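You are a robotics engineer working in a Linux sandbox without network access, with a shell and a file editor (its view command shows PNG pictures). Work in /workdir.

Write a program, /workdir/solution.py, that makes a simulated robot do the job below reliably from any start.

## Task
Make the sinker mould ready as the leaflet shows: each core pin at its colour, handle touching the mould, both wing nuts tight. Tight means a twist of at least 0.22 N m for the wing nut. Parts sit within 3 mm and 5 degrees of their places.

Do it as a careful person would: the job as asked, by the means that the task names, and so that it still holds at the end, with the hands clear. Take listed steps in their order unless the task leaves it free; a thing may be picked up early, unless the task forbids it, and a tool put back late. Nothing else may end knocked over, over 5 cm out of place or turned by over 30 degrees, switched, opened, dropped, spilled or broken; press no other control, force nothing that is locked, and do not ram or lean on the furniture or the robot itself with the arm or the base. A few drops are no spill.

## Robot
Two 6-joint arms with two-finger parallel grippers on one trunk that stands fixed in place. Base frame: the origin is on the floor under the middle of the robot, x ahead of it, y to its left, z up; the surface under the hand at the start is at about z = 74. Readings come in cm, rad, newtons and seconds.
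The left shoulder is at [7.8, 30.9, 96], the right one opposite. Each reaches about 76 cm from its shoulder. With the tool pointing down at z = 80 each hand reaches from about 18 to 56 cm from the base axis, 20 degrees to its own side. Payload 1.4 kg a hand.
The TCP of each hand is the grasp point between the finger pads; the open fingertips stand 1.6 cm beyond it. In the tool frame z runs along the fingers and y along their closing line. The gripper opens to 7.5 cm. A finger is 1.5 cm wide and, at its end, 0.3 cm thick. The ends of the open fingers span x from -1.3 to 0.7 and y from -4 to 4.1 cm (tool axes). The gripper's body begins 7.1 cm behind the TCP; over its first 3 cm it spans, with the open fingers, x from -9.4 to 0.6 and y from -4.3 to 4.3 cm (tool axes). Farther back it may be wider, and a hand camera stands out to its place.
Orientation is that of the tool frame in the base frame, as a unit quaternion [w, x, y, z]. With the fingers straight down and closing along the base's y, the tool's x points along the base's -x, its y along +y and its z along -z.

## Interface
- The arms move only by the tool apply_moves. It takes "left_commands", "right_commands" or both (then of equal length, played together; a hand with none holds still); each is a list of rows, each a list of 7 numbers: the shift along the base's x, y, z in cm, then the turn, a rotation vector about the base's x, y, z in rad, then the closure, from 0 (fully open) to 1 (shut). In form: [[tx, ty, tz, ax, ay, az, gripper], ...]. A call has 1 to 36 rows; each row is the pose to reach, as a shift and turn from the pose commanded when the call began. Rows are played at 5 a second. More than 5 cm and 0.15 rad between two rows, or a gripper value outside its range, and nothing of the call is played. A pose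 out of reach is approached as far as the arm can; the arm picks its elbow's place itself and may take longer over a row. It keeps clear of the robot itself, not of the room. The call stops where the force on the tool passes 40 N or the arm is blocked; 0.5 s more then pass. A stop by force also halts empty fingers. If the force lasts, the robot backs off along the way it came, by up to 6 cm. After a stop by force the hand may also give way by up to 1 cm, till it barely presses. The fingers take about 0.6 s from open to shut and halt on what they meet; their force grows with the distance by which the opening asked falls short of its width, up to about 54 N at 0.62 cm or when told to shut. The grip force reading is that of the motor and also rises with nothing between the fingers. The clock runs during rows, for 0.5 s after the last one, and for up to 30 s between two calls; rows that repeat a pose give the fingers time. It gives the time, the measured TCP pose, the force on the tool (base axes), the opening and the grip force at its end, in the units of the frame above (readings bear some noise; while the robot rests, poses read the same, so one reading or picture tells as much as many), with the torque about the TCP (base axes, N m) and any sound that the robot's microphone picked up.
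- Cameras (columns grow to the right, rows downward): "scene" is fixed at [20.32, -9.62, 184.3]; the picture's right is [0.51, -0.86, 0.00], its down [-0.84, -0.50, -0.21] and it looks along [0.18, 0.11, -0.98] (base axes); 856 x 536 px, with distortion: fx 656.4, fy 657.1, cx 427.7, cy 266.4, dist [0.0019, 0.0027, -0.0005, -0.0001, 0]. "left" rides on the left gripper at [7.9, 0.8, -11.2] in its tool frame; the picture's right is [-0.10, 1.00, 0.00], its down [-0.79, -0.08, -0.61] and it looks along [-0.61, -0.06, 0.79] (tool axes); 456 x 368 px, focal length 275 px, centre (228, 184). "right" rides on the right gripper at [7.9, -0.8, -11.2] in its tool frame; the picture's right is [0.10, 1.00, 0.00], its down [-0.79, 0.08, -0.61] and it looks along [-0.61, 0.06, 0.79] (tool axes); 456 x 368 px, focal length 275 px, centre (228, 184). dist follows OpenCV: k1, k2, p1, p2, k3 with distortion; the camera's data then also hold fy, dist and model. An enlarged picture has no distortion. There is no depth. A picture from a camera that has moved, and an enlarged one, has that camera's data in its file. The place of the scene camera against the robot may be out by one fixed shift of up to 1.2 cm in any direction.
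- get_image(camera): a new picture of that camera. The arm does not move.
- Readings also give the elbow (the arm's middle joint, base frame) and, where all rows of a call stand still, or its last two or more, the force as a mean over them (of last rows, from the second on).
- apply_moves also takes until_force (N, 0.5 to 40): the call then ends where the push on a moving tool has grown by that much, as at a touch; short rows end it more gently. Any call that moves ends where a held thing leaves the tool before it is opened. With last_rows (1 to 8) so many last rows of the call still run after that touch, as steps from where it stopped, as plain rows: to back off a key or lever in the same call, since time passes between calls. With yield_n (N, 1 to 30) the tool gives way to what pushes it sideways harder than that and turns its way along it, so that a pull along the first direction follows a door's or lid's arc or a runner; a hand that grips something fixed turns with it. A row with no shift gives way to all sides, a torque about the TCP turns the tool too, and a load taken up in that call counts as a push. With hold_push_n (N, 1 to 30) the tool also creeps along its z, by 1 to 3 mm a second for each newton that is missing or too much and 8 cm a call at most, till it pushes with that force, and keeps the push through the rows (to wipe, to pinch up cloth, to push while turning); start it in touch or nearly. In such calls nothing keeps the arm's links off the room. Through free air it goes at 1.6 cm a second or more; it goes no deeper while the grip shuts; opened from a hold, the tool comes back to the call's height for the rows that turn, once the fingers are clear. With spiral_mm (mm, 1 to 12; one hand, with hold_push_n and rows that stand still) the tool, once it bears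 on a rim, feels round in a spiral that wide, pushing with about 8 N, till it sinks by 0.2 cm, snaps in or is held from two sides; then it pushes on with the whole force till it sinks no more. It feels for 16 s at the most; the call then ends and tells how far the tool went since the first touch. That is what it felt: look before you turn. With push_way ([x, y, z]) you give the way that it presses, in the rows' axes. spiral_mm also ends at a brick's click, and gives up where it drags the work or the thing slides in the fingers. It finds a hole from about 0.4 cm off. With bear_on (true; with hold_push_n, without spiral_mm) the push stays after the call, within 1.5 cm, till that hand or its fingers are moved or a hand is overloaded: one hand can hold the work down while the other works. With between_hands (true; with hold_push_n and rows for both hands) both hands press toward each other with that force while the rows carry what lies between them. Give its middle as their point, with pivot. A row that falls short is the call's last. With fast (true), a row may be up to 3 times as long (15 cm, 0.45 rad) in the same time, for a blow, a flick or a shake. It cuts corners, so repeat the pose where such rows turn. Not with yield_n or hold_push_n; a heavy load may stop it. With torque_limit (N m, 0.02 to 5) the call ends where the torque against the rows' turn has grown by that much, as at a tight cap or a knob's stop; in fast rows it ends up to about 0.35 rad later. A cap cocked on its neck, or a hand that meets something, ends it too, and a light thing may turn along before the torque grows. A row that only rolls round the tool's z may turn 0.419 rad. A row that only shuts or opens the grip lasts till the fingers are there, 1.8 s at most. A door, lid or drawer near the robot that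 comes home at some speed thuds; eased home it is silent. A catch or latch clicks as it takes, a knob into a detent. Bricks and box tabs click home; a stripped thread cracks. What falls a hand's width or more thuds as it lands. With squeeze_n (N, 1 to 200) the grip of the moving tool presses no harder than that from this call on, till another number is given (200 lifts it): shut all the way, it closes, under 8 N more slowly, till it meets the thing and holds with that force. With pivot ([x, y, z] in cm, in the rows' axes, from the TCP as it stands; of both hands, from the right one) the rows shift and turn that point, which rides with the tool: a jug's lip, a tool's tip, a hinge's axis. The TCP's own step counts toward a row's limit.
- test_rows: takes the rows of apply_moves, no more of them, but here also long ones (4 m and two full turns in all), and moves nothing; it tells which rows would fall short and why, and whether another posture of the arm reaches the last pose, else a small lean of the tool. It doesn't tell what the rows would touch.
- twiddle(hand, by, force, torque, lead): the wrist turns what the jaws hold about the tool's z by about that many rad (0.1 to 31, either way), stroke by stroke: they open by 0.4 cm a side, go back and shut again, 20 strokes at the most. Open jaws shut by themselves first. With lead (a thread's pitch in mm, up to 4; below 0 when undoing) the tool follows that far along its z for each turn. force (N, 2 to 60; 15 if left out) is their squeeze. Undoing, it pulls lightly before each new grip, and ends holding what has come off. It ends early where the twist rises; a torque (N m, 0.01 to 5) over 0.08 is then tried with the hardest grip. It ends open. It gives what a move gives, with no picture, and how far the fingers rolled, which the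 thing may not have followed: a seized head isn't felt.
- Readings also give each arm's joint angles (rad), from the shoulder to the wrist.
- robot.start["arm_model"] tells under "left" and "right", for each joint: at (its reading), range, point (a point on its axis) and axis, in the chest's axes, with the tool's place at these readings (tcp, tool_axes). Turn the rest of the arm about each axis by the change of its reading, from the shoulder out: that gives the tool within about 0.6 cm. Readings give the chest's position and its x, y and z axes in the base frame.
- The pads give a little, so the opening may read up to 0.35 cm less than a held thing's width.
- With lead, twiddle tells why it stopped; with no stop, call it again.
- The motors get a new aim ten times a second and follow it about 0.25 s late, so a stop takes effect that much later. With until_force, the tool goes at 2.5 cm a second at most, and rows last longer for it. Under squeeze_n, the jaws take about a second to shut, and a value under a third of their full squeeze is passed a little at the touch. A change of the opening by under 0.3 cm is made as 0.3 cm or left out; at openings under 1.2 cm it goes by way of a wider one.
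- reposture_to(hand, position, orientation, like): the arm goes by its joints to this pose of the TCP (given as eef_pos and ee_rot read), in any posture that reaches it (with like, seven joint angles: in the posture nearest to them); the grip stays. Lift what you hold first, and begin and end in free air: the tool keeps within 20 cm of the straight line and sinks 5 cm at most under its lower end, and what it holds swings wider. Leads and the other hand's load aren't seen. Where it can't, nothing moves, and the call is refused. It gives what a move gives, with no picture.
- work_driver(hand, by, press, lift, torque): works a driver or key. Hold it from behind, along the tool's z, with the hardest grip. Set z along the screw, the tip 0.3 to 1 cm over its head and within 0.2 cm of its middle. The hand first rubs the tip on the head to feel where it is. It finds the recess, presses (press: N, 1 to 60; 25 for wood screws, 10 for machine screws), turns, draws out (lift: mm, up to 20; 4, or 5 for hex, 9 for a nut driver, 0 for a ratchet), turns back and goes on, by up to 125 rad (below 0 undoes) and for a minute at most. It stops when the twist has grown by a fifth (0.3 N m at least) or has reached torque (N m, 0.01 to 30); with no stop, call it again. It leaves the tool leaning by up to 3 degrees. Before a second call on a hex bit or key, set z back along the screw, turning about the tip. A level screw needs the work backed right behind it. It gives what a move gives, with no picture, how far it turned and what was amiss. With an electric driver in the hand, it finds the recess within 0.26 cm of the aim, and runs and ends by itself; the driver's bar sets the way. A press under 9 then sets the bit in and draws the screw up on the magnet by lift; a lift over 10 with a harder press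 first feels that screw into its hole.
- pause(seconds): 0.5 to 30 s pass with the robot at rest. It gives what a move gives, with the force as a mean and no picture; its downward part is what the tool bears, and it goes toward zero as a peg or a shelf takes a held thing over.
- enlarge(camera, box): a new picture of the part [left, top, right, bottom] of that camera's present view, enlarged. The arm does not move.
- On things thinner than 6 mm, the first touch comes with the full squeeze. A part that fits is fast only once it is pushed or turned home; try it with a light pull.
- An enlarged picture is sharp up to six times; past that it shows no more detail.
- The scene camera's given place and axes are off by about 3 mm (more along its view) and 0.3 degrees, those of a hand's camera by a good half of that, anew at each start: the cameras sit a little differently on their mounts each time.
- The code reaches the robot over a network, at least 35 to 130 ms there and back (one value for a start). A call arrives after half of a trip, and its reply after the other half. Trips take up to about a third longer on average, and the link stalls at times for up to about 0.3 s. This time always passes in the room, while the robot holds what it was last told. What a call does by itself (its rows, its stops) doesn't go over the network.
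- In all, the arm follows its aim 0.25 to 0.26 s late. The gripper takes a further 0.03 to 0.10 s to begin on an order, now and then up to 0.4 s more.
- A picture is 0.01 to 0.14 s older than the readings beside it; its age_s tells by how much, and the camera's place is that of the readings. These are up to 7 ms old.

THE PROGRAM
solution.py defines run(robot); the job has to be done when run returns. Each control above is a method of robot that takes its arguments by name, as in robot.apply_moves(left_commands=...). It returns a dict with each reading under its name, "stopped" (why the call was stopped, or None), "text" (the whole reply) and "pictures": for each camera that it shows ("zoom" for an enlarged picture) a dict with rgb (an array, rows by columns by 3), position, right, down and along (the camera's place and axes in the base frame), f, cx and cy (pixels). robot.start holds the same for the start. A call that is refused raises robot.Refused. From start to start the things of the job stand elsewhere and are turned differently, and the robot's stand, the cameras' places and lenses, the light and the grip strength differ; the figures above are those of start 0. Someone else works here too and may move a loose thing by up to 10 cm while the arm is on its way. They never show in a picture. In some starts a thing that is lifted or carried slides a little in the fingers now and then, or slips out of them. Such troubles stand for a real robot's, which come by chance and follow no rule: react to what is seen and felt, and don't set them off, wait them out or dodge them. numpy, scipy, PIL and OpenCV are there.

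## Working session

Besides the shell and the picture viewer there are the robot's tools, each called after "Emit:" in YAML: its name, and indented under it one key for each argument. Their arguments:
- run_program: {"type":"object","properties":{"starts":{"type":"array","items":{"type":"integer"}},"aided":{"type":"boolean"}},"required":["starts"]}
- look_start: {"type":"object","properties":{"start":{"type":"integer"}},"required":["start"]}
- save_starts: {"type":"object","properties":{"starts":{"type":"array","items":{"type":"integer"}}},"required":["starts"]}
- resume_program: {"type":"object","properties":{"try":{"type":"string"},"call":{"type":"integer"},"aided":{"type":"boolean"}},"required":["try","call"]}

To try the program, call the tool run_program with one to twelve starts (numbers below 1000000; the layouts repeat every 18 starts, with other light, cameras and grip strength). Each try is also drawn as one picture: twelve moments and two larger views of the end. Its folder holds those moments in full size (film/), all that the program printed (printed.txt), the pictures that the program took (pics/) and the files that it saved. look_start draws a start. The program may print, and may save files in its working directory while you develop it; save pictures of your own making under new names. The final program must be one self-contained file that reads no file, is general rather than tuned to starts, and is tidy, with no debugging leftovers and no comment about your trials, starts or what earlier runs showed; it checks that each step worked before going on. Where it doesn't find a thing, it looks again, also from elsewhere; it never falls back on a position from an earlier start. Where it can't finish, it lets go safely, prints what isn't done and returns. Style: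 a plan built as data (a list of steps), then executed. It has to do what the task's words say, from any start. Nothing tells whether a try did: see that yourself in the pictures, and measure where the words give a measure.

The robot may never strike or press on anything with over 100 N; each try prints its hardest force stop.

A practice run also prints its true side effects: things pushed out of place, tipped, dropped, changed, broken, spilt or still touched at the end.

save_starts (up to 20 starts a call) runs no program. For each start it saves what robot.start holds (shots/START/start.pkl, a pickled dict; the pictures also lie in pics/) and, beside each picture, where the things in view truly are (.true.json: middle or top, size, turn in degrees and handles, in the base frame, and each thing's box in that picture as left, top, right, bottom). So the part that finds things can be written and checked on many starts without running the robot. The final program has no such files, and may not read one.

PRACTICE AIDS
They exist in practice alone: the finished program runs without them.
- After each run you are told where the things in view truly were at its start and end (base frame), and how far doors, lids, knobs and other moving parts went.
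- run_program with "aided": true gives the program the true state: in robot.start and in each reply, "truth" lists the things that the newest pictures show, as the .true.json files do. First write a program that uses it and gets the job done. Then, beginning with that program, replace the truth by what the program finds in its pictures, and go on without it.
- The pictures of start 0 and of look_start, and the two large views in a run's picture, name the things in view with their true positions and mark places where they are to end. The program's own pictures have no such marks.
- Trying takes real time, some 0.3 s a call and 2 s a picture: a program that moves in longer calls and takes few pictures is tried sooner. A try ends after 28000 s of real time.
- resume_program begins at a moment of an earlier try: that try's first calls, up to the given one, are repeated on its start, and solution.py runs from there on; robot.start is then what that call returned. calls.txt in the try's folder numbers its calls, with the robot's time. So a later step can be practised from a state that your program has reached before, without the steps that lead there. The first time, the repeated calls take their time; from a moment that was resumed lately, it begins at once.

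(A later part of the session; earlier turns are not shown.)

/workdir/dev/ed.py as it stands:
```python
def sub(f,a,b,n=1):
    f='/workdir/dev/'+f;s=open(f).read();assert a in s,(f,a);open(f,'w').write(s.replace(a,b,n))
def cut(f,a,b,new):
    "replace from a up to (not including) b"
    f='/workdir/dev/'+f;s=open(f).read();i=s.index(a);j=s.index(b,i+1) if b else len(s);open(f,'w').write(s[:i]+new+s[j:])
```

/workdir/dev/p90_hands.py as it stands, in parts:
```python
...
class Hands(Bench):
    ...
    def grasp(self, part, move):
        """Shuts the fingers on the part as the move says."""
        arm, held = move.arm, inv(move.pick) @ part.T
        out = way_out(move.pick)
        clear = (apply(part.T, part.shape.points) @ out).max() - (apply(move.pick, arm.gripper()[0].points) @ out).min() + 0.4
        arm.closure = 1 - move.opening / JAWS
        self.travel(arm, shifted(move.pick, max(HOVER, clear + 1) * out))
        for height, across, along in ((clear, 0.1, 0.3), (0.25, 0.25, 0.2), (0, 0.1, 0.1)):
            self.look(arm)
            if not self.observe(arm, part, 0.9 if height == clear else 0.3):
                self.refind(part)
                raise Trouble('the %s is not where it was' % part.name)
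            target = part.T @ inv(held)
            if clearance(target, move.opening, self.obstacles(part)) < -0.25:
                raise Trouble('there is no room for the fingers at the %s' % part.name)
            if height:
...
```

```bash
cd /workdir/dev; cat > e.py <<'E'
from ed import *
sub('p90_hands.py','((clear, 0.1, 0.3), (0.25, 0.25, 0.2), (0, 0.1, 0.1))','((clear, 0.1, 0.3), (0.35, 0.25, 0.2), (0, 0.1, 0.1))')
E
python e.py; cat p00_head.py p10_geom.py p20_arm.py p40_shapes.py; cat build.py
```

```text
"""Makes the sinker mould ready as its leaflet shows: dowels, core pins, top, washers, wing nuts.

The hand cameras fit models of the things to their edges. The same fits correct the arms' joint readings, and
friction in the joints is met with short pulses. Lengths are in cm, angles in rad unless marked."""

import contextlib
import copy
import functools
import itertools
import math
from collections import Counter, namedtuple

import cv2
import numpy as np
from scipy.spatial import ConvexHull
from scipy.spatial.transform import Rotation

import math

import cv2
import numpy as np

# ---------------------------------------------------------------- geometry

EX, EY, EZ = np.eye(3)
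rad, deg = math.radians, math.degrees


def vec(*a):
    return np.array(a, float)


def norm(v):
    return float(np.linalg.norm(v))


def unit(v):
    v = np.asarray(v, float)
    return v / np.maximum(np.linalg.norm(v, axis=-1, keepdims=True), 1e-12)


def rot(v):
    """Rotation matrix of a rotation vector."""
    return cv2.Rodrigues(np.asarray(v, float))[0]


def rotvec(R):
    """Rotation vector of a rotation matrix."""
    w = vec(R[2, 1] - R[1, 2], R[0, 2] - R[2, 0], R[1, 0] - R[0, 1]) / 2
    s, c = norm(w), (np.trace(R[:3, :3]) - 1) / 2
    if c < -0.9:
        return cv2.Rodrigues(np.ascontiguousarray(R[:3, :3]))[0].ravel()
    return w * (math.atan2(s, c) / s if s > 1e-12 else 1.0)


def frame(p=(0, 0, 0), R=None):
    T = np.eye(4)
    T[:3, 3] = p
    if R is not None:
        T[:3, :3] = R[:3, :3]
    return T


def inv(T):
    return frame(-T[:3, :3].T @ T[:3, 3], T[:3, :3].T)


def apply(T, P):
    return np.asarray(P, float) @ T[:3, :3].T + T[:3, 3]


def flat(x, y, z, yaw):
    return frame((x, y, z), rot(EZ * yaw))


def yaw_of(T):
    return math.atan2(T[1, 0], T[0, 0])


def tilt_of(T):
    return math.acos(np.clip(T[2, 2], -1, 1))


def wrap(a, period=2 * math.pi):
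    return (a + period / 2) % period - period / 2


def shifted(T, by):
    return frame(T[:3, 3] + by, T)


def nudge(T, d):
    """T shifted by d[:3] and turned by d[3:] about its own origin, both in the outer frame's axes."""
    return frame(T[:3, 3] + d[:3], rot(d[3:]) @ T[:3, :3])


def gap(A, B):
    """The nudge that takes B to A."""
    return np.r_[A[:3, 3] - B[:3, 3], rotvec(A[:3, :3] @ B[:3, :3].T)]


def turn_between(a, b):
    """Smallest rotation that takes direction a to direction b."""
    w = np.cross(a, b)
    return rot(unit(w) * math.atan2(norm(w), float(np.dot(a, b))))
# ---------------------------------------------------------------- arm kinematics

DOWN = np.diag([-1.0, 1.0, -1.0])
SIDE = {'left': 1, 'right': -1}
UPPER, FORE, WRIST, TOOL = 26.4, vec(24.5, 0, 6), 7.4, vec(4.4, 0, 16.63)


def shoulder(hand):
    return vec(6, 30 * SIDE[hand], 96)


def forward(hand, q):
    """Tool frame and the six joint axes (point, direction) for joint angles q."""
    p, R, axes = shoulder(hand), np.eye(3), []
    links = ((vec(0, 0, 0), EZ), (vec(2, 0, 0), EY), (UPPER * EZ, EY), (FORE, EY), (-WRIST * EZ, EX), (vec(0, 0, 0), -EZ))
    for angle, (link, axis) in zip(q, links):
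        p = p + R @ link
        axes.append((p, R @ axis))
        R = R @ rot(axis * angle)
    R = R @ DOWN
    return frame(p + R @ TOOL, R), axes


def inverse(hand, T):
    """Joint angles for a tool frame, and the stretch of the arm in cm (51.6 when straight)."""
    W = T[:3, 3] - T[:3, :3] @ TOOL - shoulder(hand)
    swing = math.atan2(W[1], W[0])
    Q = rot(-EZ * swing) @ T[:3, :3]
    pitch, side = math.atan2(Q[0, 2], -Q[2, 2]), math.asin(np.clip(Q[1, 2], -1, 1))
    r, h = math.hypot(W[0], W[1]) - 2 - WRIST * math.sin(pitch), W[2] + WRIST * math.cos(pitch)
    span, fore = math.hypot(r, h), norm(FORE)
    up = math.atan2(h, r) + math.acos(np.clip((UPPER ** 2 + span ** 2 - fore ** 2) / (2 * UPPER * span), -1, 1))
    rise = math.atan2(h - UPPER * math.sin(up), r - UPPER * math.cos(up)) - math.atan2(FORE[2], FORE[0])
    Q = (rot(-EY * pitch) @ rot(EX * side) @ DOWN).T @ Q
    q2 = math.pi / 2 - up
    return vec(swing, q2, -rise - q2, rise - pitch, side, math.atan2(Q[1, 0], Q[0, 0])), span


def jacobian(hand, q):
    T, axes = forward(hand, q)
    return np.array([np.r_[np.cross(a, T[:3, 3] - p), a] for p, a in axes]).T


def gravity(hand, q, payload):
    """Rough torques of the arm's weight on the joints, in N m."""
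    T, axes = forward(hand, q)
    p = [point for point, _ in axes]
    masses = (((p[1] + p[2]) / 2, 1.2, 1), ((p[2] + p[3]) / 2, 1.0, 2), ((p[3] + p[4]) / 2, 0.45, 3), (p[4], 0.35, 4),
              (apply(T, (-4.4, 0, -10)), 0.75, 5), (T[:3, 3], payload, 5))
    moments = [sum(m * (at - point) for at, m, link in masses if link >= j) for j, point in enumerate(p)]
    return np.array([0.0981 * (m[0] * a[1] - m[1] * a[0]) for m, (_, a) in zip(moments, axes)])


def posed(hand, x, y, z, heading=0.0, lean=0.0, roll=0.0):
    """A tool frame from a place (y counts to the hand's own side) and three angles in degrees."""
    s = SIDE[hand]
    return frame((x, s * y, z), rot(EZ * rad(s * heading)) @ rot(-EY * rad(lean)) @ rot(EZ * rad(s * roll)) @ DOWN)
# ---------------------------------------------------------------- the things (cm)
# Boards and mould: x along the length to the robot's right, y away from the robot, z up.

TABLE, BOARD, BLOCK = 74.0, 1.2, 3.0
GROOVES = (np.arange(6) - 2.5) * 3.0
HOLES = {side: vec(-9.8 * s, 1.6, 0) for side, s in SIDE.items()}
STUDS = {side: vec(-11.4 * s, -0.6, 0) for side, s in SIDE.items()}
STUD_TOP, TOP_THICK, WASHER_THICK = 3.3, 1.4, 0.4
SHAFTS = {'red': 0.115, 'yellow': 0.16, 'blue': 0.21}
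ORANGE = vec(0.7, -0.2, -0.7, 0, 0)
SHEET = rot(EX * rad(58)) @ EY


def label_place(i):
    return vec(GROOVES[i], -6.8, -2.18)


def make_mould():
    """The origin is the middle of the block's upper face."""
    solids = [box((-12.8, 12.8), (-2.8, 2.8), (-2.2, 0)), box((-14, 14), (-7.8, 3.4), (-BLOCK, -2.2)),
              box((-8.97, 8.97), (-5.19, -4.21), (-2.2, -0.83))]
    marks = line((-13.7, -7.75, -2.33), (13.7, -7.75, -2.33), [EZ], weight=0.3)
    marks += line((-12.7, -2.8, -2.18), (12.7, -2.8, -2.18), [-EY], weight=0.3)
    for y in (-5.19, -4.21):
        marks += line((-8.9, y, -0.83), (8.9, y, -0.83), [EZ], weight=0.3, step=0.45)
    for side, s in (('left', -1), ('right', 1)):
        solids.append(turned([(0, 0.4), (STUD_TOP - 0.2, 0.4), (STUD_TOP, 0.29)], STUDS[side], n=16))
        marks += line((12.8 * s, -2.8, 0), (12.8 * s, 2.8, 0), [EZ, s * EX], -s * EX, BRIGHT, step=0.2)
        marks += line((12.8 * s, -2.8, -0.1), (12.8 * s, -2.8, -2.1), [-EY, s * EX])
        marks += line((14 * s, -7.4, -2.33), (14 * s, 2.9, -2.33), [EZ], weight=0.3)
        marks += ring(HOLES[side], 0.516, DARK, n=24) + ring(STUDS[side] + STUD_TOP * EZ, 0.29, weight=0.5, n=16)
        for a, b in zip([-12.8, *(GROOVES + 0.5)], [*(GROOVES - 0.5), 12.8]):
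            marks += line((a, 2.8 * s, 0), (b, 2.8 * s, 0), [EZ, s * EY], -s * EY, BRIGHT, step=0.25)
        for i in range(6):
            at = label_place(i)
            marks += line(at + (1.28 * s, -0.5, 0), at + (1.28 * s, 0.5, 0), [EZ], -s * EX, COLOUR, step=0.2)
            marks += line(at + (-1, 0.745 * s, 0), at + (1, 0.745 * s, 0), [EZ], -s * EY, COLOUR, step=0.25)
    return Shape(solids, marks)


def make_top():
    """The origin is the middle of the lower face."""
    h, marks = TOP_THICK, line((-12.8, -2.8, 0), (12.8, -2.8, 0), [-EY], weight=0.5)
    for side, s in (('left', -1), ('right', 1)):
        marks += line((12.8 * s, -2.8, h), (12.8 * s, 2.8, h), [EZ, s * EX], step=0.2)
        marks += line((12.8 * s, -2.8, 0), (12.8 * s, 2.8, 0), [s * EX], weight=0.5)
        marks += line((-12.8, 2.8 * s, h), (12.8, 2.8 * s, h), [EZ, s * EY])
        marks += line((12.8 * s, -2.8, 0.1), (12.8 * s, -2.8, h - 0.1), [-EY, s * EX], step=0.2)
        marks += ring(HOLES[side] + h * EZ, 0.537) + ring(STUDS[side] + h * EZ, 0.467)
        marks += line((9 * s, -2.8, 0.68), (9 * s, -2.8, 1.1), [-EY], -s * EX, ORANGE, step=0.1)
        marks += line((-8.8, -2.8, 0.89 + 0.31 * s), (8.8, -2.8, 0.89 + 0.31 * s), [-EY], -s * EZ, ORANGE)
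    for x in GROOVES:
        marks += ring(vec(x, 0, h), 0.67, weight=0.5)
    return Shape([box((-12.8, 12.8), (-2.8, 2.8), (0, h))], marks)


def make_board(x, y, free):
    """A board whose edges show up to y = free."""
    marks = []
    for s in (-1, 1):
        marks += line((x * s, -y, 1.12), (x * s, free, 1.12), [EZ], -s * EX, BRIGHT, step=0.3)
        if s * y <= free:
            marks += line((-x, y * s, 1.12), (x, y * s, 1.12), [EZ], -s * EY, BRIGHT, step=0.4)
    return [box((-x, x), (-y, y), (0, BOARD))], marks


SLOTS = [frame(((i - 2.5) * 3.6, -2.9, 2.85), turn_between(EZ, EY)) for i in range(6)]
HOLDERS = [vec(x, 7.2, BOARD) for x in (-4, 4)]
WASHER_PEGS = [vec(x, -4.5, 2.1) for x in (-10, -5)]
TOP_REST = frame((0, 4.5, 2.2))


def make_pin_board():
    solids, marks = make_board(12, 9.5, 9.5)
    for y0, y1, z, slot in ((0.9, 1.5, 3.0, 0.3), (-5.72, -5.12, 2.5, 0.85)):
        for i in range(7):
            a, b = max(-10.8, (i - 3.5) * 3.6 + slot), min(10.8, (i - 2.5) * 3.6 - slot)
            solids.append(box((a, b), (y0, y1), (BOARD, z)))
            marks += line((a, y0, z), (b, y0, z), [EZ], weight=0.5) + line((a, y1, z), (b, y1, z), [EZ], weight=0.5)
    for at in HOLDERS:
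        solids.append(turned([(0, 1.1), (0.78, 1.1)], at, n=16))
        marks += ring(at + 0.78 * EZ, 1.09, weight=0.5) + ring(at + 0.78 * EZ, 0.555)
    return Shape(solids, marks)


def make_clamp_board():
    solids, marks = make_board(13.5, 8.5, 3)
    solids += [turned([(BOARD, 0.35), (top, 0.35)], vec(x, -4.5, 0), n=8) for x, top in ((-10, 2.4), (-5, 2.4), (2, 1.95), (9.5, 1.95))]
    solids += [box((x - 0.5, x + 0.5), (1.0, 8.0), (BOARD, 2.2)) for x in (-6, 6)]
    return Shape(solids, marks)


def make_leaflet():
    """The origin is the middle of the lower edge of the sheet, which leans back."""
    face, marks = unit(np.cross(EX, SHEET)), line((-21, 0, 0.1), (21, 0, 0.1), [-EY, EZ], SHEET, BRIGHT, step=0.6)
    for s in (-1, 1):
        marks += line(21 * s * EX, 21 * s * EX + 20 * SHEET, [face], -s * EX, BRIGHT, step=0.6)
    return Shape([Solid([x * EX + corner for x in (-21, 21) for corner in (0 * EY, 19 * EY, 29.7 * SHEET)])], marks)


def make_pin(r):
    """The origin is the handle's shoulder, and z runs along the shaft."""
    return Shape([turned([(-3.1, 0.47), (-2.8, 0.72), (-0.2, 0.72), (0, 0.52)], look=COLOUR, n=24),
                  turned([(0, r), (6.0, r), (6.3, 0.7 * r)], look=GREY, n=12)])


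def make_nut():
    """The origin is the middle of the lower face, and x runs along the wings."""
    wing = [(0.7, 0.25), (1.14, 0.25), (1.96, 1.04), (2.06, 1.27), (1.95, 1.72), (1.76, 1.9), (1.53, 1.88), (0.7, 1.1)]
    hub = turned([(0, 0.8), (0.04, 0.83), (1.04, 0.83), (1.08, 0.8)], look=BRASS)
    wings = [Solid([(s * x, y, z) for x, z in wing for y in (-0.16, 0.16)], BRASS) for s in (-1, 1)]
    return Shape([hub] + wings, ring(1.08 * EZ, 0.43, n=24) + ring(0 * EZ, 0.46, n=24, normal=-EZ))


FINGER = np.array([(1.6, -0.62, 0.275), (-1.14, -2.65, 0.75), (-5.5, -4.7, 2.5), (-7.1, -5.6, 2.6)])  # z, back edge, thickness
FINGER_FRONT = 0.61


@functools.lru_cache(64)
def make_gripper(width):
    """Fingers and body in the tool frame."""
    solids = [box((-9.4, 0.6), (-6.5, 6.5), (-13, -6.4))]
    for s in (-1, 1):
        cuts = [[(x, s * (width / 2 + y), z) for x in (back, FINGER_FRONT) for y in (0, thick)] for z, back, thick in FINGER]
        solids += [Solid(cuts[0] + cuts[1], DARK), Solid(cuts[1] + cuts[2], DARK), Solid(cuts[2] + cuts[3])]
    return Shape(solids)


@functools.lru_cache(64)
def gripper_skin(width):
    """Points all over the hand, its camera and wrist, each with the extra room that it wants."""
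    points = []
    for z in np.r_[np.arange(1.6, -1.2, -0.25), np.arange(-1.5, -7, -0.6)]:
        back, thick = (np.interp(-z, -FINGER[:, 0], FINGER[:, i]) for i in (1, 2))
        for x in np.linspace(back, FINGER_FRONT, int((FINGER_FRONT - back) / (0.25 if z > -1.2 else 0.6)) + 2):
            points += [(x, s * (width / 2 + y), z, 0) for s in (-1, 1) for y in (0, thick)]
    for xs, ys, zs in (((-9.4, 0.6), (-5.5, 5.5), (-10, -7.1)), ((6.6, 9.2), (-2, 2), (-12.7, -9.9)), ((-9, 0), (-4, 4), (-26, -14))):
        points += [(x, y, z, 0.5) for x in np.linspace(*xs, 6) for y in np.linspace(*ys, 6) for z in zs]
    return np.array(points)


MOULD, TOP, PIN_BOARD, CLAMP_BOARD, NUT = make_mould(), make_top(), make_pin_board(), make_clamp_board(), make_nut()
LEAFLET = make_leaflet()
LABELS, STRIPE = Shape([box((-9, 9), (-7.6, -6), (-2.2, -2.18))]), Shape([box((-9, 9), (-2.82, -2.8), (0.55, 1.25))])
CLOSED_MOULD = Shape(MOULD.solids + TOP.solids, np.vstack([MOULD.marks, TOP.marks]))
PINS = {colour: make_pin(r) for colour, r in SHAFTS.items()}
DOWEL = Shape([turned([(-1.4, 0.41), (-1.17, 0.5), (1.17, 0.5), (1.4, 0.41)], look=BRASS)],
              ring(1.4 * EZ, 0.41, weight=0.7) + ring(-1.4 * EZ, 0.41, weight=0.7, normal=-EZ))
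WASHER = Shape([turned([(-0.2, 1.04), (-0.14, 1.1), (0.14, 1.1), (0.2, 1.04)])],
               [row for s in (-1, 1) for r, z, n in ((0.44, 0.2, 28), (1.07, 0.17, 64)) for row in ring(s * z * EZ, r, n=n, normal=s * EZ)])
"build.py [extra dev file]: concatenates the parts into ../solution.py"
import sys,glob
s=''
for f in sorted(glob.glob('/workdir/dev/p[0-9][0-9]_*.py')):
    t=open(f).read()
    if 'p10' in f:t=t[t.index('# ---'):]
    s+=t.rstrip('\n')+('\n\n' if 'p00' in f else '\n\n\n')
s=s.rstrip('\n')+'\n'
open('/workdir/dev/core.py','w').write(s)
for f in sys.argv[1:]: s+='\n\n'+open(f).read()
open('/workdir/solution.py','w').write(s)
```

```bash
cd /workdir/dev; cat p30_vision.py p60_find.py
```

```text
# ---------------------------------------------------------------- model-based vision

# What an edge looks like from outside to inside, over the channels red, green, blue, yellowness, colourfulness.
ANY, BRIGHT, DARK = np.zeros(5), vec(0.6, 0.6, 0.6, 0, 0), vec(-0.6, -0.6, -0.6, 0, 0)
BRASS, GREY, COLOUR = vec(0, 0, 0, 1, 0), vec(0, 0, 0.5, -1, -0.5), vec(0, 0, 0, 0, 1)


class Solid:
    """A convex piece. With a look, its outline counts as an edge of the shape."""

    def __init__(self, points, look=None):
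        self.points, self.look = np.asarray(points, float), look
        self.planes = np.unique(np.round(ConvexHull(self.points).equations, 4), axis=0)
        self.middle = (self.points.max(0) + self.points.min(0)) / 2
        self.radius = np.linalg.norm(self.points - self.middle, axis=1).max()

    def blocks(self, eye, ray, far, grow):
        """Which of the rays from the eye enter the piece before they are `far` long."""
        to = self.middle - eye
        hit = to @ to - (ray @ to) ** 2 < (self.radius + abs(grow)) ** 2
        if hit.any():
            rate = ray[hit] @ self.planes[:, :3].T
            t = (grow - self.planes[:, 3] - self.planes[:, :3] @ eye) / np.where(abs(rate) < 1e-9, 1e-9, rate)
            enter, leave = np.where(rate < 0, t, -1e9).max(1), np.where(rate >= 0, t, 1e9).min(1)
            hit[hit] = (enter < leave) & (enter < far[hit]) & (leave > 0)
        return hit

    def distance(self, P):
        """A lower bound of the points' distances from the piece, below 0 inside it."""
        return (P @ self.planes[:, :3].T + self.planes[:, 3]).max(-1)


def box(x, y, z, look=None):
    return Solid([(a, b, c) for a in x for b in y for c in z], look)


def turned(profile, at=(0, 0, 0), axis=EZ, look=None, n=32):
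    """A body of revolution from (height, radius) pairs."""
    R = turn_between(EZ, axis)
    angles = np.arange(n) * 2 * math.pi / n
    return Solid([at + R @ vec(r * math.cos(a), r * math.sin(a), h) for h, r in profile for a in angles], look)


def line(a, b, faces, inward=(0, 0, 0), look=ANY, weight=1.0, step=0.3):
    """Edge samples as rows: point, tangent, the normals of two faces, the inward side, look, weight."""
    a, b = np.array(a, float), np.array(b, float)
    n = max(2, round(norm(b - a) / step))
    return [np.r_[a + (b - a) * (i + 0.5) / n, unit(b - a), faces[0], faces[-1], inward, look, weight] for i in range(n)]


def ring(middle, r, look=ANY, weight=1.0, n=20, normal=EZ):
    """Edge samples round a level circle."""
    outs = [vec(math.cos(a), math.sin(a), 0) for a in (np.arange(n) + 0.5) * 2 * math.pi / n]
    return [np.r_[middle + r * out, np.cross(EZ, out), normal, normal, -r * out, look, weight] for out in outs]


class Shape:
    """A rigid thing: convex pieces, and edges marked on them."""

    def __init__(self, solids, marks=()):
        self.solids, self.marks = solids, np.array(marks).reshape(-1, 21)
        self.points = np.vstack([s.points for s in solids])
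        self.radius = np.linalg.norm(self.points, axis=1).max()

    def blocks(self, T, eye, P, grow):
        ray = (P - eye) @ T[:3, :3]
        far, eye = np.linalg.norm(ray, axis=1), apply(inv(T), eye)
        return np.any([s.blocks(eye, ray / far[:, None], far - 0.05, grow) for s in self.solids], axis=0)

    def distances(self, T, P, limit=2.0):
        """The points' distances from the shape, up to a limit."""
        P, result = apply(inv(T), P), np.full(len(P), limit)
        for s in self.solids:
            near = ((P - s.middle) ** 2).sum(1) < (s.radius + limit) ** 2
            if near.any():
                result[near] = np.minimum(result[near], s.distance(P[near]))
        return result


class View:
    """A picture, with the camera's frame in whatever frame the fit is made."""

    def __init__(self, picture, camera):
        self.rgb, self.f, self.centre = picture['rgb'], picture['f'], vec(picture['cx'], picture['cy'])
        self.camera = camera
        self.size = vec(*self.rgb.shape[1::-1])
        c = cv2.GaussianBlur(self.rgb.astype(np.float32), (0, 0), 0.8)
        r, g, b = cv2.split(c)
        wood = float(np.clip(np.median((g[::8, ::8] + 1) / (b[::8, ::8] + 1)), 1.3, 2.0))
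        self.channels = [r, g, b, 1.5 * (g - wood * b), np.maximum(np.maximum(r, g), b) - np.minimum(np.minimum(r, g), b)]

    def moved(self, camera):
        other = copy.copy(self)
        other.camera = camera
        return other

    def project(self, P):
        X = apply(inv(self.camera), P)
        return self.centre + self.f * X[..., :2] / np.maximum(X[..., 2:], 0.1)

    def ray(self, pixel):
        pixel = np.asarray(pixel, float)
        return np.concatenate([(pixel - self.centre) / self.f, np.ones(pixel.shape[:-1] + (1,))], -1) @ self.camera[:3, :3].T

    def on_level(self, pixel, z):
        ray, eye = self.ray(pixel), self.camera[:3, 3]
        return eye + ray * (z - eye[2]) / np.minimum(ray[..., 2:], -1e-3)

    def inside(self, pixel, margin=3):
        return ((pixel > margin) & (pixel < self.size - margin)).all(-1)

    def feature(self, look):
        return sum(float(w) * c for w, c in zip(look, self.channels))

    def sample(self, pixel):
        """The channels at an array (a, b, 2) of picture points."""
        at = (pixel - 0.5).astype(np.float32)
        return np.stack([cv2.remap(c, at, None, cv2.INTER_LINEAR, borderMode=cv2.BORDER_REPLICATE) for c in self.channels], -1)


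def outline(view, solid, T, spacing=4.0):
    """Points on a convex piece's outline, with the picture's inward normals there."""
    u = view.project(apply(T, solid.points))
    hull = cv2.convexHull(u.astype(np.float32), returnPoints=False).ravel()
    hull = np.r_[hull, hull[0]]
    side = np.diff(u[hull], axis=0)
    run = np.r_[0, np.cumsum(np.linalg.norm(side, axis=1) + 1e-9)]
    count = int(np.clip(run[-1] / spacing, 12, 140))
    s = (np.arange(count) + 0.5) * run[-1] / count
    i = np.searchsorted(run, s) - 1
    t = ((s - run[i]) / (run[i + 1] - run[i]))[:, None]
    return solid.points[hull[i]] * (1 - t) + solid.points[hull[i + 1]] * t, unit(side[i])[:, ::-1] * (-1, 1)


def edges(view, shape, T, others=()):
    """The shape's edge points that show: in its own frame, with picture normals, looks and weights."""
    eye = view.camera[:3, 3]
    own_eye = apply(inv(T), eye)
    found = [np.zeros((0, 11))]
    if len(shape.marks):
        M = shape.marks
        back = unit(own_eye - M[:, :3])
        M = M[np.maximum((back * M[:, 6:9]).sum(1), (back * M[:, 9:12]).sum(1)) > 0.12]
        M = M[~shape.blocks(T, eye, apply(T, M[:, :3]), -0.06)]
        u, along, inward = (view.project(apply(T, M[:, :3] + 0.01 * d)) for d in (0, M[:, 3:6], M[:, 12:15]))
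        n = unit(along - u)[:, ::-1] * (1, -1)
        found.append(np.c_[M[:, :3], n * np.where((n * (inward - u)).sum(1) < 0, -1, 1)[:, None], M[:, 15:]])
    for solid in shape.solids:
        if solid.look is not None:
            P, n = outline(view, solid, T)
            free = np.ones(len(P), bool)
            for other in shape.solids:
                if other is not solid:
                    far = np.linalg.norm(P - own_eye, axis=1) + (1e3 if other.look is solid.look else 0.05)
                    free &= ~other.blocks(own_eye, unit(P - own_eye), far, 0.02)
            found.append(np.c_[P, n, np.tile(solid.look, (len(P), 1)), np.ones(len(P))][free])
    E = np.vstack(found)
    E = E[view.inside(view.project(apply(T, E[:, :3])))]
    for other, frame_of_other in others:
        E = E[~other.blocks(frame_of_other, eye, apply(T, E[:, :3]), 0.07)]
    return E


def contrast(slope, look):
    """How strongly the slopes (point, step, channel) show edges of the points' looks."""
    signed = np.maximum((slope * look[:, None]).sum(-1), 0)
    return np.where(look.any(1)[:, None], signed, np.linalg.norm(slope[..., :3], axis=-1))


def seek(view, u, n, look, reach):
    """For each edge point, the offset along its normal to the best edge within reach, and that edge's strength."""
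    step = max(0.5, reach / 12)
    k = np.arange(-reach - 2 * step, reach + 2.01 * step, step)
    along = n[:, ::-1] * (1, -1)
    profile = sum(view.sample(u[:, None] + k[None, :, None] * n[:, None] + j * along[:, None]) for j in (-1.5, 0, 1.5)) / 3
    m = contrast(profile[:, 2:] - profile[:, :-2], look) / math.sqrt(2 * step)
    k = k[2:-2]
    a, b, c = m[:, :-2], m[:, 1:-1], m[:, 2:]
    score = (b > a) * (b >= c) * b * np.exp(-0.5 * (k / (0.7 * reach)) ** 2)
    best = np.arange(len(u)), score.argmax(1)
    a, b, c = a[best], b[best], c[best]
    return k[best[1]] + step * np.clip(0.5 * (a - c) / np.minimum(a - 2 * b + c, -1e-6), -0.5, 0.5), b * (score[best] > 0)


def motion(view, T, E):
    """How far each edge point moves along its normal, in pixels, for a nudge of T."""
    P = apply(T, E[:, :3])
    X = apply(inv(view.camera), P)
    g = np.c_[E[:, 3:5], -(E[:, 3:5] * X[:, :2]).sum(1) / X[:, 2]] * (view.f / X[:, 2:]) @ view.camera[:3, :3].T
    return np.c_[g, np.cross(P - T[:3, 3], g)]


Fit = namedtuple('Fit', 'T quality count information pull')


def fit(views, shape, T, spread, others=(), reaches=(8, 5, 3, 2, 2), start=None, bloom=0.01):
    """Fits the shape's pose to the views. spread is the covariance of the nudge from T that is thought likely,
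    and bloom the pixels by which the shape may look too large or too small all round.

    quality is the share of the edge points that found an edge where they belong; information and pull are the
    normal equations of the pictures alone, for a nudge of the fitted pose."""
    prior, expected = np.linalg.inv(spread), T
    T = T if start is None else start
    for reach in reaches:
        seen = []
        for view in views:
            E = edges(view, shape, T, others)
            if len(E):
                u = view.project(apply(T, E[:, :3]))
                offset, strength = seek(view, u, E[:, 3:5], E[:, 5:10], reach)
                seen.append((view, E, u + offset[:, None] * E[:, 3:5], strength))
        if not seen:
            return Fit(expected, 0.0, 0, np.zeros((6, 6)), np.zeros(6))
        strength = np.concatenate([s[3] for s in seen])
        weight = np.concatenate([s[1][:, 10] for s in seen])
        outward = np.concatenate([((m - view.project(T[:3, 3])) * E[:, 3:5]).sum(1) for view, E, m, _ in seen])
        outward = outward / max(abs(outward).max(), 1)
        for _ in range(4):
            r = np.concatenate([((m - view.project(apply(T, E[:, :3]))) * E[:, 3:5]).sum(1) for view, E, m, _ in seen])
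            J = np.vstack([motion(view, T, E) for view, E, _, _ in seen])
            w = weight * np.minimum(strength / 12, 1) / (1 + (r / (0.35 * reach)) ** 2) ** 2 * min(1, 150 / len(r))
            K = np.c_[J, bloom * np.ones(len(r)), 10 * bloom * outward, r]
            N = K.T @ (K * w[:, None])
            N = N - N[:, 6:8] @ np.linalg.solve(N[6:8, 6:8] + np.eye(2), N[6:8])
            H, g = N[:6, :6], N[:6, 8]
            step = np.linalg.solve(H + prior, g + prior @ gap(expected, T))
            T, g = nudge(T, step), g - H @ step
    good = (abs(r) < 0.5 * reaches[-1]) & (strength > 4)
    return Fit(T, float(weight @ good / weight.sum()), int(good.sum()), H, g)


def spread_of(shift, turn, R=np.eye(3)):
    """Covariance of a nudge from its standard deviations (cm, degrees) along the axes R."""
    S = np.zeros((6, 6))
    S[:3, :3] = R[:3, :3] @ np.diag(np.ones(3) * np.square(shift)) @ R[:3, :3].T
    S[3:, 3:] = R[:3, :3] @ np.diag(np.ones(3) * np.square(np.radians(turn))) @ R[:3, :3].T
    return S


def slide(view, shape, T, reach, others=(), step=1.0):
    """The pose, shifted across the view by up to reach pixels, at which the shape's edges match best, and a score."""
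    E = edges(view, shape, T, others)
    if len(E) < 8:
        return T, 0.0
    E = E[np.linspace(0, len(E) - 1, min(len(E), 120)).astype(int)]
    u = view.project(apply(T, E[:, :3]))
    k = np.arange(-reach, reach + 0.01, step)
    grid = np.stack(np.meshgrid(k, k), -1).reshape(-1, 2)
    at, across = u[:, None] + grid, E[:, None, 3:5] * max(1.0, 0.75 * step)
    score = E[:, 10] @ np.minimum(contrast(view.sample(at + across) - view.sample(at - across), E[:, 5:10]), 30) / E[:, 10].sum()
    best = (score * (1 - 0.1 * (grid ** 2).sum(1) / reach ** 2)).argmax()
    depth = apply(inv(view.camera), apply(T, E[:, :3]))[:, 2].mean()
    return nudge(T, np.r_[view.camera[:3, :2] @ grid[best] * depth / view.f, 0, 0, 0]), float(score[best])
# ---------------------------------------------------------------- finding things

TABLE_COLOUR, WOOD, STEEL, SLATE, PAPER = (110, 75, 55), (195, 160, 105), (150, 150, 150), (55, 62, 68), (220, 215, 200)
TINTS = {'red': unit((2, -1, -1)), 'yellow': unit((5, 2, -7)), 'blue': unit((-5, -1, 6))}


def patch(x, y, z, colour, step=1.6):
    xs, ys = (np.linspace(a, b, max(1, round((b - a) / step))) for a, b in (x, y))
    return [(a, b, z, *colour) for a in xs for b in ys]


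def surround(x, y, z):
    """Table top round a rectangle."""
    return sum((patch(a, b, z, TABLE_COLOUR) for a, b in ((x, (y[0], y[0])), (x, (y[1], y[1])), ((x[0], x[0]), y), ((x[1], x[1]), y))), [])


def rim(x, y, z, colour):
    return [(*p[:3], *colour) for p in surround(x, y, z)]


SKETCHES = {
    'mould': patch((-11.5, 11.5), (-1.8, 1.8), 0, STEEL) + patch((-13, 13), (-5, -5), -2, SLATE) + surround((-15.5, 15.5), (-9.5, 6.5), -3)
    + patch((-13, -10), (-7, -6), -2.2, SLATE, 0.7) + patch((10, 13), (-7, -6), -2.2, SLATE, 0.7),
    'pin board': rim((-11, 11), (-8.5, 8.5), BOARD, WOOD) + patch((-9, 9), (4.5, 5), BOARD, WOOD) + surround((-13.3, 13.3), (-11, 11.5), 0),
    'clamp board': patch((-12.5, 12.5), (-7.5, -1), BOARD, WOOD, 2.2) + patch((-11.8, 11.8), (2.7, 6.3), 3.6, STEEL)
    + surround((-15, 15), (-10, 12), 0),
    'leaflet': [(x, *(up * SHEET)[1:], *(PAPER if abs(x) < 21 and up > 0 else TABLE_COLOUR))
                for up in (-1.5, 1.5, 4) for x in (*range(-20, 21, 4), -22.5, 22.5, -24, 24)],
    'top': patch((-11.8, 11.8), (-1.8, 1.8), TOP_THICK, STEEL) + surround((-14.5, 14.5), (-4.8, 4.8), TOP_THICK)}


def tone(rgb):
    """Brightness and two hues, on scales that the light does not change."""
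    r, g, b = np.moveaxis(np.log(np.asarray(rgb, np.float32) + 12), -1, 0)
    return np.stack([0.5 * g, b - r, g - r], -1)


def sketch_search(view, hidden, sketch, z, allowed, swing=40):
    """The score and the likeliest place of a large thing, by a sketch of its colours.

    allowed(x, y) tells where it may be, and it is turned from square by up to swing degrees."""
    sketch, step = np.array(sketch, float), 0.8
    want, layers, margin = tone(sketch[:, 3:]), {}, int(np.hypot(*sketch.T[:2]).max() / step) + 2
    xs, ys = (np.arange(a - margin * step, b + margin * step, step) for a, b in ((19, 88), (-65, 65)))
    want -= want.mean(0)
    for level in np.unique(sketch[:, 2]):
        u = view.project(np.stack(np.broadcast_arrays(xs[:, None], ys, z + level), -1))
        shown = view.inside(u) * (cv2.remap(hidden, u.astype(np.float32), None, cv2.INTER_NEAREST) == 0)
        seen = tone(cv2.blur(view.sample(u)[..., :3], (2, 2))) * shown[..., None]
        layers[level] = np.dstack([seen, (seen ** 2).sum(-1), shown]).astype(np.float32)
    found, room = [], allowed(xs[margin:-margin, None], ys[margin:-margin])
    for yaw in np.radians(np.arange(-swing, swing + 1, 4) - 90):
        cells = np.round(apply(flat(0, 0, 0, yaw), sketch[:, :3])[:, :2] / step).astype(int) + margin
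        total = both = 0
        for (i, j), level, colour in zip(cells, sketch[:, 2], want):
            part = layers[level][i:len(xs) - 2 * margin + i, j:len(ys) - 2 * margin + j]
            total, both = total + part, both + np.dstack([part[..., :3] @ colour, part[..., 4:] * colour])
        n = np.maximum(total[..., 4], 1)
        together = both[..., 0] - (total[..., :3] * both[..., 1:]).sum(-1) / n
        score = (2 * together - 0.6 * (total[..., 3] - (total[..., :3] ** 2).sum(-1) / n)) / (want ** 2).sum()
        i, j = np.unravel_index(np.where(room, score, -9).argmax(), score.shape)
        found.append((float(score[i, j]), flat(xs[i + margin], ys[j + margin], z, yaw)))
    return max(found, key=lambda f: f[0])


def silhouette(view, shape, T, scale=1.0):
    """A mask of where the shape shows."""
    mask = np.zeros((view.size[::-1] * scale).astype(int), np.uint8)
    for solid in shape.solids:
        X = apply(inv(view.camera) @ T, solid.points)
        u = np.clip(view.centre + view.f * X[:, :2] / np.maximum(X[:, 2:], 0.3), -1e4, 1e4)
        cv2.fillConvexPoly(mask, cv2.convexHull(np.int32((u * scale - 0.5) * 8)), 1, cv2.LINE_8, 3)
    return mask


class Fixture:
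    """Something that stands flat on the table, and whose place is part of the belief."""

    def __init__(self, belief, name, shape, z):
        self.belief, self.name, self.shape, self.z = belief, name, shape, z
        self.found = self.closed = False
        self.place = belief.add(np.zeros(3), [20, 20, 0.5])

    @property
    def T(self):
        x, y, yaw = self.belief.x[self.place]
        return flat(x, y, self.z, yaw)

    def forget(self, T, sigma=vec(10, 10, 0.3)):
        """Starts afresh from a rough place."""
        self.belief.fade(self.place, 0, sigma)
        self.belief.x[self.place] = T[0, 3], T[1, 3], yaw_of(T)

    def appearance(self, arm, assumed):
        """Where it should appear to the arm's camera, if that is drawn at an assumed frame; and its slope."""
        camera, A = arm.camera_slope()
        T, shift = self.T, assumed @ inv(camera)
        A = -carried(T[:3, 3] - camera[:3, 3]) @ A
        A[[0, 1, 5], range(self.place.start, self.place.stop)] = 1
        return shift @ T, turned_by(shift) @ A

    def doubt(self, arm, point):
        """How unsure the camera's pose against this fixture is, as the spread of a thing at a point."""
        T, A = self.appearance(arm, arm.camera())
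        A = carried(point - T[:3, 3]) @ A
        return A @ self.belief.P @ A.T + spread_of(0.04, 0.2)

    def measure(self, arm, views, others):
        """The best fit in pictures that the arm took from where it is, or None. The search widens while the fit is poor."""
        camera = arm.camera()
        views = [view.moved(camera) for view in views]
        T, A = self.appearance(arm, camera)
        spread = A @ self.belief.P @ A.T + spread_of(0.03, 0.1)
        shape, others = (CLOSED_MOULD, [other for other in others if other[0] is not TOP]) if self.closed else (self.shape, others)
        E = edges(views[0], shape, T, others)
        if len(E) < 40:
            return None

        def search(reach, turn, spread):
            start = slide(views[0], shape, T @ flat(0, 0, 0, rad(turn)), reach, others, max(1.0, reach / 16))[0]
            start = fit(views[:1], shape, T, spread, others, (8, 6, 4, 3), start).T
            return fit(views, shape, T, spread, others, (4, 3, 2), start)

        J = motion(views[0], T, E)
        doubt = math.sqrt(((J @ spread) * J).sum(1).mean())
        best = fit(views, shape, T, spread, others, (4, 3, 2)) if doubt < 2 else None
        if best is None or best.quality < 0.7:
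            second = search(np.clip(3 * doubt, 8, 24), 0, spread + spread_of(0.1, 0.2))
            best = second if best is None or second.quality > best.quality + 0.03 else best
        if (doubt > 4 or best.quality < 0.65) and len(E) > 120:
            wide = [search(reach, turn, spread + spread_of(2, 3)) for reach in (24, 64) for turn in (0, 5, -5)]
            best = max([best] + [f for f in wide if f.quality > 0.85], key=lambda f: f.count * f.quality)
        return best if best.quality > (0.8 if doubt > 4 else 0.55) else None

    def accept(self, arm, fitted):
        """Takes a fit into the belief, which gives way if the fit is far from all that it held likely."""
        camera = arm.camera()
        T, A = self.appearance(arm, camera)
        miss, spread = gap(fitted.T, T), A @ self.belief.P @ A.T + spread_of(0.12, 0.4)
        if miss @ np.linalg.solve(np.eye(6) + fitted.information @ spread, fitted.information @ miss) > 30:
            self.belief.loosen(arm.offset, rad(1.5))
            self.belief.loosen(self.place, vec(norm(miss[:3]), norm(miss[:3]), norm(miss[3:])))
        self.belief.update(lambda: self.appearance(arm, camera), fitted)
        self.found = True


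def spots(view, hidden, look):
    """Small patches of a look, as (strength, pixel)."""
    feature = np.clip(view.feature(look) + 60, 0, 255)
    feature = cv2.GaussianBlur(feature, (0, 0), 1.2) - np.maximum(cv2.medianBlur(feature.astype(np.uint8), 31), 60)
    peaks = np.argwhere((feature >= cv2.dilate(feature, np.ones((13, 13)))) & (feature > 24) & (hidden == 0))
    return [(float(feature[i, j]), vec(j + 0.5, i + 0.5)) for i, j in peaks]


def rings(view, hidden):
    """Grey rings of a washer's size, as (strength, pixel)."""
    found, step, margin = [], 0.18, 8
    for z in (TABLE + 1.2, TABLE + 4.2):
        pixels = view.project(np.stack(np.broadcast_arrays(np.arange(20, 82, step)[:, None], np.arange(-70, 70, step), z), -1))
        shown = view.inside(pixels) & (cv2.remap(hidden, pixels.astype(np.float32), None, cv2.INTER_NEAREST) == 0)
        colours = tone(view.sample(pixels)[..., :3])
        slopes, score = np.gradient(colours, axis=(0, 1)), 0
        for angle in np.arange(16) * math.pi / 8:
            c, s = math.cos(angle), math.sin(angle)
            across, along = (np.linalg.norm(slopes[0] * a + slopes[1] * b, axis=-1) for a, b in ((c, s), (-s, c)))
            edge = np.clip((across - along) / 0.03, -0.5, 1) * shown
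            for r, layer in ((1.08, edge), (0.44, 0.5 * edge), (0.76, np.clip(2 * colours[..., 1] + 0.4, -1, 0))):
                score = score + np.roll(layer, (-round(c * r / step), -round(s * r / step)), (0, 1)) / 16
        peaks = np.argwhere((score >= cv2.dilate(score, np.ones((2 * margin, 2 * margin)))) & (score > 0.7))
        found += [(float(score[i, j]) ** 6, pixels[i, j]) for i, j in peaks]
    return found


def stripes(view, hidden, z):
    """Frames in which the top may lie at about a height, going by the orange streaks that show."""
    feature = np.clip(view.feature(ORANGE) + 60, 0, 255).astype(np.uint8)
    streaks = (feature > cv2.medianBlur(feature, 25) + 18.0) & (hidden == 0)
    count, labels, stats, _ = cv2.connectedComponentsWithStats(streaks.astype(np.uint8))
    found = []
    for label in (i for i in range(1, count) if norm(stats[i, 2:4]) > 40):
        P = view.on_level(np.argwhere(labels == label)[:, ::-1] + 0.5, z + 0.9)[:, :2]
        _, spans, (along, _) = np.linalg.svd(P - P.mean(0), full_matrices=False)
        along = along * np.sign(np.cross(np.r_[along, 0], np.r_[P.mean(0) - view.camera[:2, 3], 0])[2])
        ends = np.sort((P - P.mean(0)) @ along)[[0, -1]]
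        if 7 < ends[1] - ends[0] < 24 and spans[0] > 8 * spans[1]:
            start = flat(*P.mean(0), z, math.atan2(along[1], along[0]))
            found += [start @ frame((x, 2.8, 0)) for x in {round(x) for x in (ends[0] + 9, ends[1] - 9)}]
    return found


def match(view, hidden, shape, look, poses, reach):
    """(score, pose) for each pose, shifted across the view by up to reach cm to where the shape suits best."""
    eye = view.camera[:3, 3]
    depth = float((poses[0][:3, 3] - eye) @ view.camera[:3, 2])
    if look is ANY:
        return [slide(view, shape, T, reach * view.f / depth, step=2.0)[::-1] for T in poses]
    scale = min(1.0, 9 * depth / view.f)
    pad = int(9 * reach)
    feature = view.feature(look)
    feature = cv2.resize((feature - np.median(feature)) * (hidden == 0), tuple((view.size * scale).astype(int)), interpolation=cv2.INTER_AREA)
    feature = np.pad(np.clip(feature, 0, 0.6 * feature.max()), pad)
    ranked = []
    for T in poses:
        mask = silhouette(view, shape, T, scale)
        if mask.any():
            x, y, w, h = cv2.boundingRect(cv2.dilate(mask, np.ones((9, 9))))
            window = feature[y:y + h + 2 * pad, x:x + w + 2 * pad]
            covered = cv2.matchTemplate(window, mask[y:y + h, x:x + w].astype(np.float32), cv2.TM_CCORR)
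            _, score, _, (i, j) = cv2.minMaxLoc(covered)
            shift = view.camera[:3, :2] @ vec(i - pad, j - pad) * depth / view.f / scale
            ranked.append((score / math.sqrt(mask.sum()), frame(T[:3, 3] + shift, T)))
    return sorted(ranked, key=lambda r: -r[0])


def paint_at(view, points, least=0.2):
    """The colour at these points, whatever black or white is mixed in; None if it is less than so strong."""
    pixels = view.project(points)
    shown = view.inside(pixels)
    colour = shown @ view.sample(pixels[None])[0, :, :3]
    name = max(TINTS, key=lambda name: TINTS[name] @ colour)
    return name if shown.mean() > 0.35 and TINTS[name] @ colour > least * colour.mean() else None
```

```bash
cd /workdir/dev; python build.py; cp ../solution.py good_045.py; wc ../solution.py; grep -n "open(\|pickle\|truth\|import " ../solution.py; awk 'length>150' ../solution.py | wc -l
```

```text
  2584  17375 130371 ../solution.py
6:import contextlib
7:import copy
8:import functools
9:import itertools
10:import math
11:from collections import Counter, namedtuple
13:import cv2
14:import numpy as np
15:from scipy.spatial import ConvexHull
16:from scipy.spatial.transform import Rotation
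0
```

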